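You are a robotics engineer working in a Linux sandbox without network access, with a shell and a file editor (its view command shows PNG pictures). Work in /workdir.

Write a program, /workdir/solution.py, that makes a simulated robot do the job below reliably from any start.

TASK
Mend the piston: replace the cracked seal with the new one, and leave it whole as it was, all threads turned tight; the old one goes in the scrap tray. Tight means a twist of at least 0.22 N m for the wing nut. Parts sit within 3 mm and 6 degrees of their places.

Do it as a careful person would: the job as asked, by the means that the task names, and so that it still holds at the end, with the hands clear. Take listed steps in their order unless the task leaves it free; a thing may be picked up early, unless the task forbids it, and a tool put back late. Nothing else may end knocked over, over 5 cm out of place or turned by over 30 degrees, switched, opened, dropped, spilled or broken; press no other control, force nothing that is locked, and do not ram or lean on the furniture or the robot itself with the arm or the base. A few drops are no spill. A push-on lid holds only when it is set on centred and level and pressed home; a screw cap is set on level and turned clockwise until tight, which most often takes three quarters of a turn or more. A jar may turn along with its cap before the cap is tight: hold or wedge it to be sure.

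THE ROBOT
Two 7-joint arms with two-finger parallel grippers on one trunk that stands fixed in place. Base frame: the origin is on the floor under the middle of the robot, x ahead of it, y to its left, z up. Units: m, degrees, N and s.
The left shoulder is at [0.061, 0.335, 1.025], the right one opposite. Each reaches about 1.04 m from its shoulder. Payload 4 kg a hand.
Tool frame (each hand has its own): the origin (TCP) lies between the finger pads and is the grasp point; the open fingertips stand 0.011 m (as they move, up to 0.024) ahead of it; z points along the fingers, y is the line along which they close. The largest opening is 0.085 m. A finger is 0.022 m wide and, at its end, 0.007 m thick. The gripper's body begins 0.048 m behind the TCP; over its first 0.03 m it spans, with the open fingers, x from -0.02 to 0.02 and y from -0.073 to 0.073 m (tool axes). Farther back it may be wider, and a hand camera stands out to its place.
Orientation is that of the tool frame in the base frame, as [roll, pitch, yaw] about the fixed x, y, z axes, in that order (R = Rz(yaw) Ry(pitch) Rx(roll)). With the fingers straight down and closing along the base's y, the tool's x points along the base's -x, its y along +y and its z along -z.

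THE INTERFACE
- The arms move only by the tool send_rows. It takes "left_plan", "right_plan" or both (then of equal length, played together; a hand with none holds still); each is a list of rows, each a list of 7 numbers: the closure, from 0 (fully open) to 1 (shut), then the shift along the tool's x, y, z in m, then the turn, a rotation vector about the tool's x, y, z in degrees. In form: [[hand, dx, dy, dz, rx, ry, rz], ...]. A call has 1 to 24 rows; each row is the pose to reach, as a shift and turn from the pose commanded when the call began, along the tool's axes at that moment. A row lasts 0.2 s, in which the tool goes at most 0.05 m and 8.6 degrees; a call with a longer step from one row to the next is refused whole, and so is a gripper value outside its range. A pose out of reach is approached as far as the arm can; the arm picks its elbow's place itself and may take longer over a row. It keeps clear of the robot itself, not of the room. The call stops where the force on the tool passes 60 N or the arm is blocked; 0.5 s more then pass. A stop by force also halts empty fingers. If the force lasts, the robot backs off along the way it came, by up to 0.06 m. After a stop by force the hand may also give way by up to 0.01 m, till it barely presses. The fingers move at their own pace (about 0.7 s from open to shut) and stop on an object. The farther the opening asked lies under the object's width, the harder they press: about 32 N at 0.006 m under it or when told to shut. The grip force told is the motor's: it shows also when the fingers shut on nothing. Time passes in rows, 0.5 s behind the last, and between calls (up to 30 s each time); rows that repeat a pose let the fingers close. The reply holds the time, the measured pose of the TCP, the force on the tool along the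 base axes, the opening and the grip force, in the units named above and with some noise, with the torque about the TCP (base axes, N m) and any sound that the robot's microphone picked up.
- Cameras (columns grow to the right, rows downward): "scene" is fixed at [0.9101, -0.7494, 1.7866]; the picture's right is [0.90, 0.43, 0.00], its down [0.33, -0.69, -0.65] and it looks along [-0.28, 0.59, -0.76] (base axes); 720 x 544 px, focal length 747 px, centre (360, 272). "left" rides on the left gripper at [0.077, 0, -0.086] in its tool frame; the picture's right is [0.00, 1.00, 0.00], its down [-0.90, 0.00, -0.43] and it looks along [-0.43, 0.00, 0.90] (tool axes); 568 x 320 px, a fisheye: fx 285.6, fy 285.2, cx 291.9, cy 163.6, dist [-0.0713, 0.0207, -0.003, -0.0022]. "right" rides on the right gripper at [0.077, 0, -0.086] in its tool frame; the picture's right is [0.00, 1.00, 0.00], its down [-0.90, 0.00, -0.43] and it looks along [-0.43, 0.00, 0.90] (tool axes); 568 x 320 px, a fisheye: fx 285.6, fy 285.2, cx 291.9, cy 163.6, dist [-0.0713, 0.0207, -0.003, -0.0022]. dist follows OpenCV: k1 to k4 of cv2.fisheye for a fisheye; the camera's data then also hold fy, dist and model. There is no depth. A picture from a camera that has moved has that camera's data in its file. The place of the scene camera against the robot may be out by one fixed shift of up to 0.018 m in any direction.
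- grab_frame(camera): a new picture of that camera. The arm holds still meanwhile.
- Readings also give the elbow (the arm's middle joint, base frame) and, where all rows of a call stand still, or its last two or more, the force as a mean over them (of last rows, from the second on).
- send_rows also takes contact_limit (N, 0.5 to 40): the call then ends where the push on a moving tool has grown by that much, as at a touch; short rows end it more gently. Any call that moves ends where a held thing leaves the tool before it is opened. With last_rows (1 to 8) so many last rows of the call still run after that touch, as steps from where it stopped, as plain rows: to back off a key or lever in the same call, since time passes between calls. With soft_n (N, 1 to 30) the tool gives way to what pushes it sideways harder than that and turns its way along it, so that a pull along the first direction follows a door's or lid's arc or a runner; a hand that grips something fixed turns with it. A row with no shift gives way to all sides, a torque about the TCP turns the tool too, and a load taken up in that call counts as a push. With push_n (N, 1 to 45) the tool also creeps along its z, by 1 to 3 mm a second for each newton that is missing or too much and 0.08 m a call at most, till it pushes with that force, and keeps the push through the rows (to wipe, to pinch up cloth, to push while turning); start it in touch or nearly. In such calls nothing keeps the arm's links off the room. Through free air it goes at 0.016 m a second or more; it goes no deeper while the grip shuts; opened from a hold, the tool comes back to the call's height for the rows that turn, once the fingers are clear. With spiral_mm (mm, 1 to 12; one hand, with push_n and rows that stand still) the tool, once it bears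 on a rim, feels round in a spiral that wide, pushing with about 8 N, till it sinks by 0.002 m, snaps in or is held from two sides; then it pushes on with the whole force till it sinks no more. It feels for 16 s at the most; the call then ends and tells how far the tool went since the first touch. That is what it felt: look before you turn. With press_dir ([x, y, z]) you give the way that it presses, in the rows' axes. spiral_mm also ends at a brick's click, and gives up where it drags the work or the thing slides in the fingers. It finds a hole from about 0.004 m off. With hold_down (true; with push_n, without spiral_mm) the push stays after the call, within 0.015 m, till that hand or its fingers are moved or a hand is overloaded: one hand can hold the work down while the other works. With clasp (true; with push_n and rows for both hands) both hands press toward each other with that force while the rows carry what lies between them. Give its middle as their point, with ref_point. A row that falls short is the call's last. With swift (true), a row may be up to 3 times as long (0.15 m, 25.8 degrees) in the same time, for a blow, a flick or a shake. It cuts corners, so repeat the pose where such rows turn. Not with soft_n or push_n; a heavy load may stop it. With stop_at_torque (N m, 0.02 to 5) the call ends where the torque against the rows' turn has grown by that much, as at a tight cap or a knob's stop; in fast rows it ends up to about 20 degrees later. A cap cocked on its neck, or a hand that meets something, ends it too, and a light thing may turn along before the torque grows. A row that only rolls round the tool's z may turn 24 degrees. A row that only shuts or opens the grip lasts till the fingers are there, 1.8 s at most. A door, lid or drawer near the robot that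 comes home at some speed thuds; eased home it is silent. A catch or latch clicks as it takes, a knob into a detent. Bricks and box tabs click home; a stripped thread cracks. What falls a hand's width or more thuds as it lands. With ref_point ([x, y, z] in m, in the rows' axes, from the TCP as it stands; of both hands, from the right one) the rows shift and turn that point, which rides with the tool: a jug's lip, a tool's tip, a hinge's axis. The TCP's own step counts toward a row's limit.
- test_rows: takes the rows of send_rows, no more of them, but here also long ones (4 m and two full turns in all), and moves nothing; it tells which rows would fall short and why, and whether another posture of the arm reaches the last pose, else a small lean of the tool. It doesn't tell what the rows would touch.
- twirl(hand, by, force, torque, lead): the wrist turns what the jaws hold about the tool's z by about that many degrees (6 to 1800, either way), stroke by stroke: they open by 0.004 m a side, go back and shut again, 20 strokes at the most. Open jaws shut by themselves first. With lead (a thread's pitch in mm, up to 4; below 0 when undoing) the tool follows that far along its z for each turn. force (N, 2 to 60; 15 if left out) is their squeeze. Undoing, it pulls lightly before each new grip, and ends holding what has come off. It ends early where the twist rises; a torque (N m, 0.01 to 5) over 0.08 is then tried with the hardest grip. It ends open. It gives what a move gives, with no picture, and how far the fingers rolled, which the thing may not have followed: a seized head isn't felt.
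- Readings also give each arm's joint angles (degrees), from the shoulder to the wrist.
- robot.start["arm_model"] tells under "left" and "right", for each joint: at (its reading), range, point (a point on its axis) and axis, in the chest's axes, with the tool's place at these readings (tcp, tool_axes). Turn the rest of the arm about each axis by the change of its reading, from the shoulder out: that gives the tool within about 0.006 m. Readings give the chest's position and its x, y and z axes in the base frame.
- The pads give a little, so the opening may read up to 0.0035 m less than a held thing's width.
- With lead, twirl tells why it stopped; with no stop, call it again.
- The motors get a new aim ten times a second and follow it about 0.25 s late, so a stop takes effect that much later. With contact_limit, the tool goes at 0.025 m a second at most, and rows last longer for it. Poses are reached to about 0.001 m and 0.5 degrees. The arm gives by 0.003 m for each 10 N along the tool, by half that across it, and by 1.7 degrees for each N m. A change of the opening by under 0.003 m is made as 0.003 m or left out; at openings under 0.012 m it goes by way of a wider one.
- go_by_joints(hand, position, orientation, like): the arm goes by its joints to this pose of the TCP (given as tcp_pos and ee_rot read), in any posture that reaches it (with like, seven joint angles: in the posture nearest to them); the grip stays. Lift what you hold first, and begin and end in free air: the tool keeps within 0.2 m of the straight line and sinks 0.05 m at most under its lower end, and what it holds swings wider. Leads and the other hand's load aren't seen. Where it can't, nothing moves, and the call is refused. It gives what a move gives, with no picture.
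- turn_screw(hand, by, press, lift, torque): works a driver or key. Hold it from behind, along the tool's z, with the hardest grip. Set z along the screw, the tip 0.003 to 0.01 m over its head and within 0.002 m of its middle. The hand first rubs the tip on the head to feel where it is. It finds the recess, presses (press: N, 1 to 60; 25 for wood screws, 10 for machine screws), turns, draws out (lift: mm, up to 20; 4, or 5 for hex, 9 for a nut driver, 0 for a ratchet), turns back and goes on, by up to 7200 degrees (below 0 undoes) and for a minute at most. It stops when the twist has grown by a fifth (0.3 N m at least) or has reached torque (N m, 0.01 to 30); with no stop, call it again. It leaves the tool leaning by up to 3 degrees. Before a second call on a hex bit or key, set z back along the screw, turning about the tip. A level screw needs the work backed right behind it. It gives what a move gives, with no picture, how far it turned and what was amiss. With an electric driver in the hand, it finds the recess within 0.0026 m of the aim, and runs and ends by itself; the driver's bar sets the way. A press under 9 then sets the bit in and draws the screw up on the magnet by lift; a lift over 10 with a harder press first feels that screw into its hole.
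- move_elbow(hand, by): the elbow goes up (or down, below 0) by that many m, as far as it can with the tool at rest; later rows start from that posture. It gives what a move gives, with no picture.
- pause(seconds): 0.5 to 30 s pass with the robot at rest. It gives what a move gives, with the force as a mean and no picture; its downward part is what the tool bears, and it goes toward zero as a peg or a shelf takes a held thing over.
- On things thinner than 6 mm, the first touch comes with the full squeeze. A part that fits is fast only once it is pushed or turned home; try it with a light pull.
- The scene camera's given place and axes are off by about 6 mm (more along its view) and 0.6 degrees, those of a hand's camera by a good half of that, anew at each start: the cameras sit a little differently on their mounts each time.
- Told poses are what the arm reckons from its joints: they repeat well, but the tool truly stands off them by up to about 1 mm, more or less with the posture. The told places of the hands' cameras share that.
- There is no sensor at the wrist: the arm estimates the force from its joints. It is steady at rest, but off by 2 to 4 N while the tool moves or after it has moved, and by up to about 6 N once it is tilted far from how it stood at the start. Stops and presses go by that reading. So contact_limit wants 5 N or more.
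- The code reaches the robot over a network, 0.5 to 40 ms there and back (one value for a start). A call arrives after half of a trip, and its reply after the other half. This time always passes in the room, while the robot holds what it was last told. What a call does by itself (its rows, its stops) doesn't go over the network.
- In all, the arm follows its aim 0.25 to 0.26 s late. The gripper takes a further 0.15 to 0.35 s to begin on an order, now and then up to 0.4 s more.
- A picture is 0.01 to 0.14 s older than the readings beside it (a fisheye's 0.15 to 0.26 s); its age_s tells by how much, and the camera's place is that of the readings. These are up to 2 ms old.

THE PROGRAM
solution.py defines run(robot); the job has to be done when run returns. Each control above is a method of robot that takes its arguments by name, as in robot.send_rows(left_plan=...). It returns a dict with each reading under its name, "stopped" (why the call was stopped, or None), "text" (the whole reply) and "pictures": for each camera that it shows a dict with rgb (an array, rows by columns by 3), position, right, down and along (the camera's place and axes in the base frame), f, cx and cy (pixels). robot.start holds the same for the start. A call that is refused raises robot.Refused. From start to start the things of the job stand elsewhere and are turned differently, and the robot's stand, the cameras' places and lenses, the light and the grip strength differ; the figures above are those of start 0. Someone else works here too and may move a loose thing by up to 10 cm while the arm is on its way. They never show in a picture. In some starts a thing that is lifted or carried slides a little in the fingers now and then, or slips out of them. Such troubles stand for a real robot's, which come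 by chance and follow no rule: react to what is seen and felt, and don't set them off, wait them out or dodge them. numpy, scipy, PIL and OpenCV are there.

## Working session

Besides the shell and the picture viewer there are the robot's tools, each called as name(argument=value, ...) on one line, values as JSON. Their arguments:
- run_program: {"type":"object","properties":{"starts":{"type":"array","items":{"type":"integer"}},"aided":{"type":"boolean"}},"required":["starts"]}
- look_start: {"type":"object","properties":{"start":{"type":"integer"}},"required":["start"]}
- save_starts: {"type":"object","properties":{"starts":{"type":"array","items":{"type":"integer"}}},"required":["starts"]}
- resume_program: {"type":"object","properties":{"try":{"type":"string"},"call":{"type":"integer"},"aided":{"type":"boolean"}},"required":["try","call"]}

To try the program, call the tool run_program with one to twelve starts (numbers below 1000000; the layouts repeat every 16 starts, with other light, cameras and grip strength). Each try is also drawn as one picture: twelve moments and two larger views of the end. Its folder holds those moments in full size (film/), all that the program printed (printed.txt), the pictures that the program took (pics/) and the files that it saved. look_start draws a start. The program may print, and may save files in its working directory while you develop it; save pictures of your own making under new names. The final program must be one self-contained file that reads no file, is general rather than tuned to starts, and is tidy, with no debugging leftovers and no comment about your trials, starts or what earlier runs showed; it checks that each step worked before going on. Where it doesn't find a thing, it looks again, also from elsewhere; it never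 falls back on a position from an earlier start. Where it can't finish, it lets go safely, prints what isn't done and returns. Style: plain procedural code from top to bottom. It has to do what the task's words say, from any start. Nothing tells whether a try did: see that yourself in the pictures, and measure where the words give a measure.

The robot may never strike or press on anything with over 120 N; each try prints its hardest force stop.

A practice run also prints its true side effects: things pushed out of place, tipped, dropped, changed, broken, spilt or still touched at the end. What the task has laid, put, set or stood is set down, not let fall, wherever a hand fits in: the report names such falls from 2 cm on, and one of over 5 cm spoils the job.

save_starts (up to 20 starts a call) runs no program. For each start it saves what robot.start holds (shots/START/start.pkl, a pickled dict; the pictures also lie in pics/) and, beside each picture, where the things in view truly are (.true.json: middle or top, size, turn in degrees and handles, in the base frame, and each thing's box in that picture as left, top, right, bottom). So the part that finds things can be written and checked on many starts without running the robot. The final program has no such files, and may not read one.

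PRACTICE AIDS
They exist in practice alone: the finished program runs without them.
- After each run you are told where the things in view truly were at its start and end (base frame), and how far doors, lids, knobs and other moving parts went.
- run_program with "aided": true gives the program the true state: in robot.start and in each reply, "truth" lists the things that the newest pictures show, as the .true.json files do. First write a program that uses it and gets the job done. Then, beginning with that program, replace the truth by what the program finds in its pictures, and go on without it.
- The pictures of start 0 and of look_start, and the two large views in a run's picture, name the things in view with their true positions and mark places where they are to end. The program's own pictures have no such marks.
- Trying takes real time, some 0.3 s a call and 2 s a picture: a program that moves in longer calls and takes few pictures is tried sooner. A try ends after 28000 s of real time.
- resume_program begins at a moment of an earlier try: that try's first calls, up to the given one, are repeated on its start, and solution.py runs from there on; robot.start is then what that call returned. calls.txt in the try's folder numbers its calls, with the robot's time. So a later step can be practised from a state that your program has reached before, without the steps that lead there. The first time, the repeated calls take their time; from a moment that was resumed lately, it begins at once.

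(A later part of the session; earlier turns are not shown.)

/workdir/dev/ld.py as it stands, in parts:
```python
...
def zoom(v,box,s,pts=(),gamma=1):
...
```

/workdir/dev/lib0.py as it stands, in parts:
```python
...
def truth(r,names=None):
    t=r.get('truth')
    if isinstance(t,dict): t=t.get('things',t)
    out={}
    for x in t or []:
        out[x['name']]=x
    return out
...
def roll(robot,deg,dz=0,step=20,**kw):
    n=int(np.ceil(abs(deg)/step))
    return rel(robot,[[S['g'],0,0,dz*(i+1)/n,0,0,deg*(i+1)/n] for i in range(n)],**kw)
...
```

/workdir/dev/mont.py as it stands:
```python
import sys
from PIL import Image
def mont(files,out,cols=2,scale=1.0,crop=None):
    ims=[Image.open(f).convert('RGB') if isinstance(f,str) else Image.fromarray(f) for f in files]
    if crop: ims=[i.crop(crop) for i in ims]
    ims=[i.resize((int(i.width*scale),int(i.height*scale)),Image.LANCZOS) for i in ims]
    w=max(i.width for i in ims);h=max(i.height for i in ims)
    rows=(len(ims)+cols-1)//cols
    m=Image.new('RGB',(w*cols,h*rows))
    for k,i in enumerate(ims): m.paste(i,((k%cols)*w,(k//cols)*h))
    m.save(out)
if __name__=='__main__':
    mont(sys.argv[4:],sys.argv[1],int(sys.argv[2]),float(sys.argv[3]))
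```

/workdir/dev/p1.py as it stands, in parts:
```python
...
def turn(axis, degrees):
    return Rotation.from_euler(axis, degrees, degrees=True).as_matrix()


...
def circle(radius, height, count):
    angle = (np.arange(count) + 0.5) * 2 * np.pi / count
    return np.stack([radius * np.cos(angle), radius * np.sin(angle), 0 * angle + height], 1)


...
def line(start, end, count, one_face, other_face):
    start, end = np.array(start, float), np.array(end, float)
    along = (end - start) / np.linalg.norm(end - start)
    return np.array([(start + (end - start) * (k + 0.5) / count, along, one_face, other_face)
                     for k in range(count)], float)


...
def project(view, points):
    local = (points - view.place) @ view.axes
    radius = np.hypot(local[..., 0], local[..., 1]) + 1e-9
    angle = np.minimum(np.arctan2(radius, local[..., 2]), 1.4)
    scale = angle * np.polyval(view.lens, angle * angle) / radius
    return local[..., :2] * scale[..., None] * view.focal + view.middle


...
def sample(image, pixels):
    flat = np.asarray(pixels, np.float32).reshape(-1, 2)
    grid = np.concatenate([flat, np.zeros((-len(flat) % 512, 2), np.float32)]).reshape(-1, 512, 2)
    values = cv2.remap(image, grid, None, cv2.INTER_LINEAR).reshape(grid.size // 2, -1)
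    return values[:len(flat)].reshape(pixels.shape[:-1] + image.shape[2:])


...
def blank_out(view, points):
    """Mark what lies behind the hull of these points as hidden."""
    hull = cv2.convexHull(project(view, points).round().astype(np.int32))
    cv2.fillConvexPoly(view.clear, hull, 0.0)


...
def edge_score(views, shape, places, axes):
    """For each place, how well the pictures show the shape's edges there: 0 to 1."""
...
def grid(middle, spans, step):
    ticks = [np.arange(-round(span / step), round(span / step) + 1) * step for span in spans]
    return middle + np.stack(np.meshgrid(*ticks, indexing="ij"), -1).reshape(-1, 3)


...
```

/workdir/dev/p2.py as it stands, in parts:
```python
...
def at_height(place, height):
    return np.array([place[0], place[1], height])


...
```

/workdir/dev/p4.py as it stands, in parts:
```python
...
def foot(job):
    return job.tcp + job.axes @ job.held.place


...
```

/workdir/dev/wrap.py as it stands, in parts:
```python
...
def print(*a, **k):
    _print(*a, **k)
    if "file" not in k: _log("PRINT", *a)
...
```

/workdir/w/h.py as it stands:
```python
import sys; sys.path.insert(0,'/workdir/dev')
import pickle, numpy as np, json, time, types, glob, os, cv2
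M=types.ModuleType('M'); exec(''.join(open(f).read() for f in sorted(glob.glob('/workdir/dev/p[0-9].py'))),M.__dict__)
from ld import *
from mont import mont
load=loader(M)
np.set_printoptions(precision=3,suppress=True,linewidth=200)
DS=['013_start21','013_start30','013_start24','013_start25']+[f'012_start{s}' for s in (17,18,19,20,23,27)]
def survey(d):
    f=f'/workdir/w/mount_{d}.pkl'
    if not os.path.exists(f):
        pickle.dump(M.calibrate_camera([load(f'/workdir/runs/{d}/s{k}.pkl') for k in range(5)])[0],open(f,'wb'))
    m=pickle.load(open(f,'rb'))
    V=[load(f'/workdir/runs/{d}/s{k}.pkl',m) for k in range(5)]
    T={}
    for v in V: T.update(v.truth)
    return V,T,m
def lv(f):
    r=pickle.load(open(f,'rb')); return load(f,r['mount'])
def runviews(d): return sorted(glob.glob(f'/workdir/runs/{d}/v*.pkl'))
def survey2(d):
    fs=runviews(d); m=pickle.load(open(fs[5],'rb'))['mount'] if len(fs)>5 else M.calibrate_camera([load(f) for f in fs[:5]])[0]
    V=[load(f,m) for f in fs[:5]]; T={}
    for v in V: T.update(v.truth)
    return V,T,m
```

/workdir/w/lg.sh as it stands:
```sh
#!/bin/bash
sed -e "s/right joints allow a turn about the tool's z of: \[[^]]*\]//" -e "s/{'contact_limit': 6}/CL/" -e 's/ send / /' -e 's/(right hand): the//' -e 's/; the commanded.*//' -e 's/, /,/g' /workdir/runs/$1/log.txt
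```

View /workdir/w/a.png

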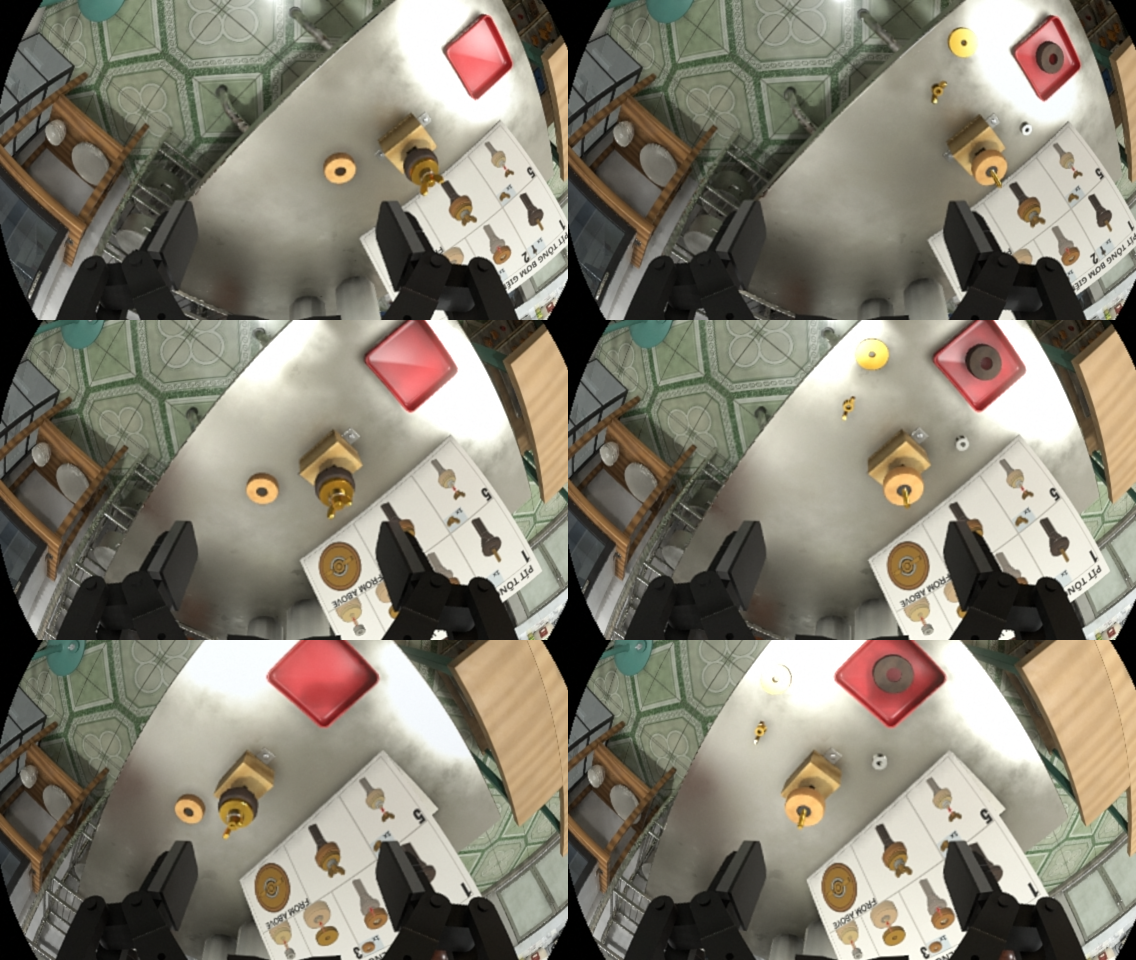

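```bash
cd /workdir/w; python3 - <<'E'
from h import *
ims=[]
for n in (267,227,254,212):
    fs=[f for f in runviews('016_start37') if abs(int(f[-7:-4])-n)<=1]
    v=lv(fs[0]); t=v.truth['wing nut']; print(t)
    c=M.project(v,np.array(t['centre'])).astype(int); h=48 if n in(267,212) else 24
    ims.append(zoom(v,(c[0]-h,c[1]-h,c[0]+h,c[1]+h),144//h))
v=lv('/workdir/runs/016_start42/v151.pkl')
for nm,f in (('backing plate','016_start42/v151'),('backing plate','016_start37/v103'),('spacer sleeve','016_start37/v170'),('new seal','016_start42/v133')):
    try: v=lv(f'/workdir/runs/{f}.pkl')
    except Exception as e: print(e); continue
    t=v.truth[nm]; c=M.project(v,np.array(t['centre'])).astype(int); h=72 if 'sl' not in nm else 36
    ims.append(zoom(v,(c[0]-h,c[1]-h,c[0]+h,c[1]+h),144//h))
mont(ims,'a.png',4)
E
```

```text
{'name': 'wing nut', 'centre': [0.614, -0.235, 0.728], 'size': [0.042, 0.018, 0.023], 'yaw': -23.0, 'tilt': 116, 'foot_top_z': [0.714, 0.741]}
{'name': 'wing nut', 'centre': [0.614, -0.235, 0.728], 'size': [0.042, 0.018, 0.023], 'yaw': -23.0, 'tilt': 116, 'foot_top_z': [0.714, 0.741]}
{'name': 'wing nut', 'centre': [0.614, -0.235, 0.728], 'size': [0.042, 0.018, 0.023], 'yaw': -23.0, 'tilt': 116, 'foot_top_z': [0.714, 0.741]}
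{'name': 'wing nut', 'centre': [0.633, -0.2, 0.732], 'size': [0.042, 0.018, 0.023], 'yaw': -29.0, 'tilt': 0, 'foot_top_z': [0.72, 0.743]}
```

View /workdir/w/a.png

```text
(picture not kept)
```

```bash
cd /workdir/w; python3 - <<'E'
from PIL import Image
im=Image.open('/workdir/runs/015_start30/film/'+sorted(__import__('os').listdir('/workdir/runs/015_start30/film'))[0]); print(im.size, sorted(__import__('os').listdir('/workdir/runs/015_start30/film')))
from h import *
import glob
v=lv(runviews('016_start37')[5]); 
ims=[lv(f).rgb.astype(np.uint8) for f in runviews('016_start37')[5:8]]+[lv(runviews('016_start37')[2]).rgb.astype(np.uint8)]
mont(ims,'b.png',2,1.1)
E
```

```text
(640, 400) ['00_0s.png', '01_38s.png', '02_62s.png', '03_97s.png', '04_133s.png', '05_159s.png', '06_199s.png', '07_241s.png', '08_298s.png', '09_371s.png', '10_441s.png', '11_536s.png']
```

View /workdir/w/b.png

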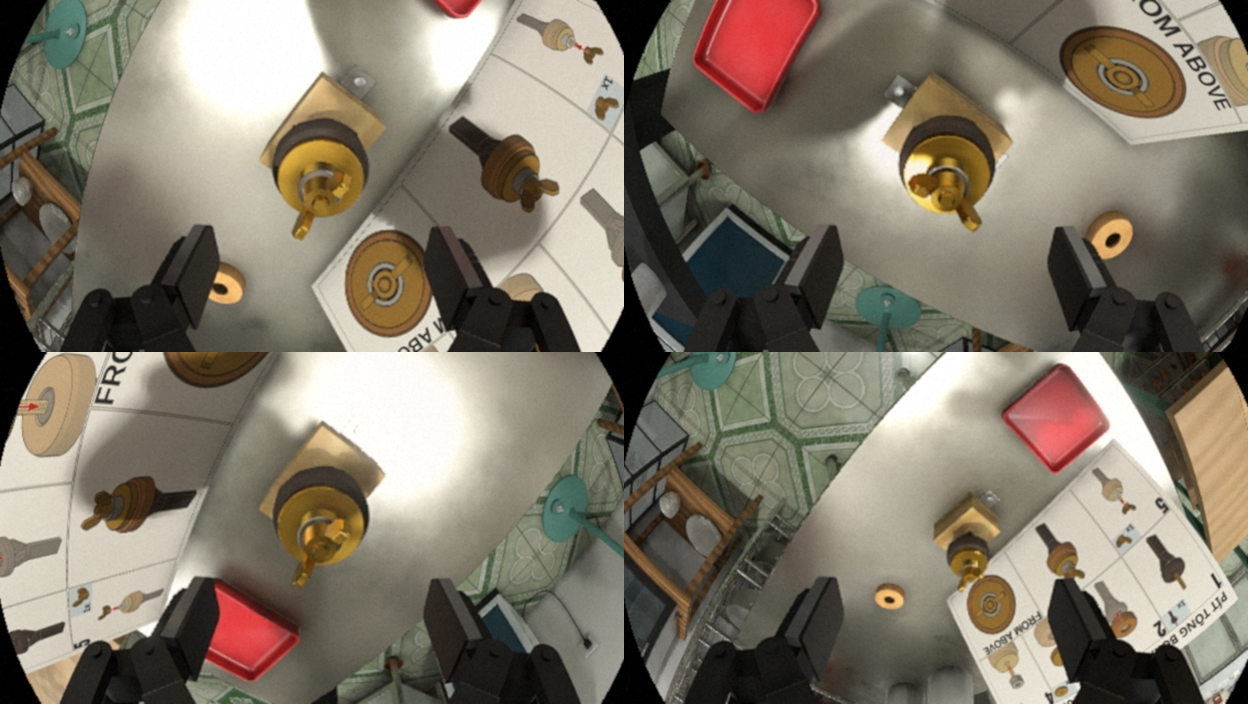

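```bash
cd /workdir/w; for d in ../runs/01[56]_*; do b=$(basename $d); echo $b $(./lg.sh $b | grep -B1 '>> screw_nut' | head -1 | grep -o 'true ([-0-9.]*') $(./lg.sh $b | grep -c stop_at) first-stop $(./lg.sh $b | grep 'torque grew' | head -1 | awk '{print $6}') end $(./lg.sh $b | grep -B4 'PRINT The' | head -2 | awk '{print $4, $6, $10}'); done
python3 - <<'E'
from h import *
# block size
d='016_start37'; fs=runviews(d); ims=[]
for f in fs[5:8]+fs[1:4:2]+[fs[4]]:
    r=pickle.load(open(fs[6],'rb')); v=load(f,r['mount'])
    P=np.array([0.712,-0.110,0])
    for z in (0.76,):
        u=np.linspace(-0.08,0.08,320); X,Y=np.meshgrid(u,u); pts=np.stack([X,Y,0*X],-1)@M.turn('z',-43).T+P+(0,0,z)
        im=M.sample(v.rgb,M.project(v,pts)).astype(np.uint8).copy()
        for k in range(0,320,20): cv2.line(im,(k,0),(k,6),(255,0,0)); cv2.line(im,(0,k),(6,k),(255,0,0))
        cv2.rectangle(im,(160-70,160-70),(160+70,160+70),(0,255,0))
        ims.append(im)
mont(ims,'a.png',3)
E
```

```text
015_start0 true (-25.0 13 first-stop [-179.6,-0.1,66.8] end [-179.6,-0.1,39.5] 0.0159 0.56 [-179.6,-0.1,35.8] 0.0159 0.55
015_start17 true (-25.0 14 first-stop [-180.0,0.0,87.1] end [179.9,0.2,28.2] 0.0158 0.46 [179.9,0.1,24.2] 0.0166 0.61
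015_start27 true (-25.0 13 first-stop [-179.8,-0.1,68.6] end [-179.5,-0.3,34.1] 0.0158 0.49 [-179.5,-0.2,30.2] 0.0166 0.54
015_start30 true (-5.0 15 first-stop [180.0,-0.1,94.9] end [-179.2,-0.3,42.5] 0.0156 0.48 [-179.2,-0.2,38.6] 0.0156 0.67
016_start34 true (-29.0 13 first-stop [-179.9,0.0,74.6] end [-180.0,0.0,35.2] 0.0157 0.62 [180.0,0.0,31.3] 0.0157 0.79
016_start35 true (-14.0 13 first-stop [-179.8,0.0,86.9] end [-179.7,-0.1,40.3] 0.0156 0.57 [-179.6,0.0,36.3] 0.0156 0.69
016_start36 true (-26.0 13 first-stop [-179.8,0.0,72.8] end [-179.7,-0.1,33.8] 0.0163 0.37 [-179.8,-0.2,29.9] 0.0163 0.39
016_start37 0 first-stop end
016_start38 true (-9.0 14 first-stop [179.7,0.0,165.9] end [-179.9,-0.4,45.5] 0.0156 0.43 [-179.9,-0.4,41.4] 0.0156 0.61
016_start39 true (-24.0 14 first-stop [-179.7,0.0,133.2] end [-179.3,0.0,39.8] 0.0152 0.53 [-179.3,-0.1,35.9] 0.0155 0.58
016_start40 true (-6.0 13 first-stop [-179.9,-0.3,88.3] end [-179.8,-0.3,53.7] 0.0151 0.48 [-179.9,-0.3,49.8] 0.0151 0.77
016_start41 true (-13.0 13 first-stop [-179.7,-0.2,78.6] end [-179.5,-0.1,43.6] 0.0157 0.52 [-179.5,-0.1,39.9] 0.0157 0.6
016_start42 0 first-stop end
016_start44 true (-24.0 13 first-stop [-179.7,-0.2,79.7] end [-179.8,-0.1,40.6] 0.016 0.49 [-179.7,-0.1,36.8] 0.016 0.41
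016_start45 true (-5.0 14 first-stop [-179.8,-0.5,129.5] end [-179.4,-0.4,52.4] 0.0156 0.48 [-179.3,-0.3,48.7] 0.0156 0.59
016_start47 true (-25.0 13 first-stop [-179.9,0.2,86.8] end [-179.9,0.1,35.7] 0.0156 0.47 [-179.9,0.1,31.6] 0.0156 0.44
```

View /workdir/w/a.png

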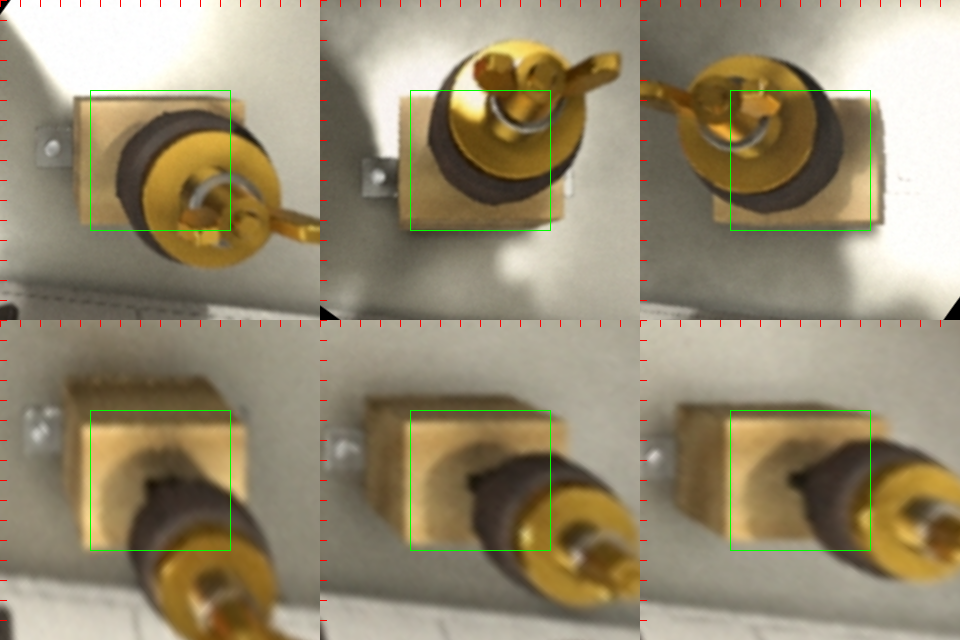

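```bash
cd /workdir/w; cat > cd.py <<'E'
from h import *
from h import M
import re
def contrast(view): return np.hypot(view.slope_x, view.slope_y).max(-1)
def spots(views, firsts, part, known, piston, table):
    places = M.grid(M.at_height(piston, table+0.025), (0.36, 0.36, 0.02), 0.005)
    total = seen = 0; maps=[]
    for view, first in zip(views, firsts):
        for place, radius, height in known:
            M.blank_out(view, place + np.concatenate([M.circle(radius + 0.006, z, 12) for z in (-0.003, height+0.003)]))
        new = contrast(view) > 1.5 * cv2.dilate(contrast(first), np.ones((5, 5))) + 4
        density = cv2.GaussianBlur(new * view.clear, (0, 0), 600 * part.radius)
        maps.append(new*view.clear)
        pixels = M.project(view, places)
        clear = M.sample(view.clear, pixels)
        total, seen = total + clear * M.sample(density, pixels), seen + clear
    merit = total / np.maximum(seen, 2)
    out = []
    for _ in range(4):
        k = merit.argmax(); out.append((places[k], merit[k]))
        merit[np.linalg.norm((places - places[k])[:, :2], axis=1) < 0.05] = 0
    return out, maps
if __name__=='__main__':
  ims=[]
  for d in ['015_start30']+[f'016_start{s}' for s in (34,36,37,41,42,44,45)]:
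    L=open(f'/workdir/runs/{d}/log.txt').read()
    fs=runviews(d); num=np.array([int(f[-7:-4]) for f in fs]); m=pickle.load(open(fs[6],'rb'))['mount']
    F=[load(f,m) for f in fs[:5]]
    for n,name in re.findall(r'(\d+) +[\d.]+ >> look_for (.*)',L)[:2]:
        V=[load(f,m) for f,k in zip(fs,num) if k>int(n)][:5]; T={}
        for v in V: T.update(v.truth)
        part=[p for p in M.PARTS if p.name==name][0]
        piston=M.at_height(F[2].truth['backing plate']['centre'],0.802)
        known=[(piston,0.03,0.062)]+[(foot(T[p.name]),p.radius,p.height) for p in M.PARTS if p is not part and p.name in T]
        t=time.time(); o,maps=spots(V,F,part,known,piston,0.72)
        print(d,name,T[name]['centre'],' | '.join(f"{np.round((p-T[name]['centre'])*1000)} {s:.3f}" for p,s in o),f'{time.time()-t:.1f}')
        ims.append((maps[2]*255).astype(np.uint8)[...,None].repeat(3,-1))
  mont(ims[:9],'a.png',3,0.7)
E
python3 cd.py
```

```text
015_start30 backing plate [0.677, -0.075, 0.825] [-220.  -25.  -80.] 0.013 | [-270.  170.  -90.] 0.006 | [-255.  120.  -60.] 0.005 | [  40. -360.  -60.] 0.004 0.4
016_start34 spacer sleeve [0.626, -0.254, 0.726] [ 1. -1. -1.] 0.552 | [-29.  39.  39.] 0.109 | [446. 349.  39.] 0.018 | [-124.  239.   39.] 0.016 0.3
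016_start36 wing nut [0.593, -0.166, 0.732] [-1. -4. -2.] 0.260 | [-101.  171.   23.] 0.075 | [-41.  26.  33.] 0.052 | [49. -9. -7.] 0.047 0.3
016_start37 spacer sleeve [0.773, -0.19, 0.726] [-6.  0.  4.] 0.413 | [-56.   5.  39.] 0.150 | [44. -5. -1.] 0.049 | [ 19. 440.  34.] 0.010 0.3
016_start37 wing nut [0.614, -0.235, 0.728] [-2.  0. -3.] 0.312 | [-42.  30.  37.] 0.117 | [48. -5. -3.] 0.058 | [  8. -50.  -3.] 0.037 0.3
016_start41 backing plate [0.713, -0.11, 0.825] [  74. -360.  -60.] 0.005 | [ 124. -360.  -80.] 0.004 | [  69. -310.  -60.] 0.003 | [  24. -340.  -60.] 0.002 0.3
016_start41 backing plate [0.712, -0.111, 0.825] [  70. -359.  -60.] 0.001 | [  20. -359.  -60.] 0.001 | [ -10. -279.  -60.] 0.000 | [ -80. -264.  -65.] 0.000 0.3
016_start42 backing plate [0.505, -0.121, 0.725] [-3.  6.  0.] 0.209 | [ -8. -44.  40.] 0.065 | [ 42. -19.   0.] 0.052 | [-53.   1.   0.] 0.049 0.3
016_start42 backing plate [0.505, -0.121, 0.725] [-3.  1.  0.] 0.205 | [27. 41.  0.] 0.051 | [-53.   6.   0.] 0.050 | [ -8. -49.  40.] 0.050 0.3
016_start44 wing nut [0.556, -0.085, 0.732] [ 1.  0. -2.] 0.269 | [-39. -30.  33.] 0.045 | [51. -5. -7.] 0.036 | [-39.  30.  -7.] 0.029 0.3
016_start44 wing nut [0.585, -0.155, 0.732] [ 2.  0. -2.] 0.267 | [-48.   5.  33.] 0.050 | [52. -5. -7.] 0.044 | [-88. 160.  13.] 0.027 0.3
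016_start45 wing nut [0.618, -0.24, 0.732] [-1.  0. -2.] 0.278 | [-46.  25.  33.] 0.081 | [49. -5. -7.] 0.060 | [  9. -50.  -7.] 0.035 0.3
```

```bash
cd /workdir/w; mkdir -p ../dev/old1; cp ../dev/p[1-4].py ../dev/wrap.py ../dev/old1/; python3 - <<'E'
from h import *
import itertools
# block dims
data=[]
for d in ('016_start37','016_start36','016_start44','016_start41'):
    fs=runviews(d); V=[lv(f) for f in fs[5:8]]; P=M.at_height(V[0].truth['backing plate']['centre'],0.802); data.append((V,P))
best=[]
for a,b,z in itertools.product(np.arange(.037,.045,.001),np.arange(.028,.036,.001),np.arange(-.05,-.028,.002)):
    c=np.array([(a,b,z),(-a,b,z),(-a,-b,z),(a,-b,z)])
    S=np.concatenate([M.line(p,q,10,M.UP,M.UP) for p,q in zip(c,np.roll(c,1,0))])
    best.append((np.mean([M.edge_score(V,S,P[None],M.turn('z',-43))[0] for V,P in data]),a,b,z))
best.sort(reverse=True); print(np.array(best[:5]))
_,a,b,z=best[0]; c=np.array([(a,b,z),(-a,b,z),(-a,-b,z),(a,-b,z)])
S=np.concatenate([M.line(p,q,10,M.UP,M.UP) for p,q in zip(c,np.roll(c,1,0))])
for d in sorted(glob.glob('/workdir/runs/01[56]_*')):
    fs=runviews(os.path.basename(d)); V=[lv(f) for f in fs[5:8]]; P=M.at_height(V[0].truth['backing plate']['centre'],0.802)
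    sc=[M.edge_score(V,S,P[None],M.turn('z',y))[0] for y in range(0,180,2)]
    print(2*np.argmax(sc),round(max(sc),2),end='; ')
E
```

```text
[[ 0.268  0.041  0.03  -0.036]
 [ 0.268  0.04   0.03  -0.036]
 [ 0.264  0.042  0.032 -0.04 ]
 [ 0.263  0.042  0.032 -0.038]
 [ 0.262  0.04   0.032 -0.038]]
138 0.24; 136 0.29; 136 0.25; 136 0.27; 136 0.25; 136 0.32; 136 0.27; 136 0.3; 138 0.26; 138 0.23; 136 0.27; 138 0.26; 136 0.28; 136 0.26; 138 0.24; 136 0.26; 
```

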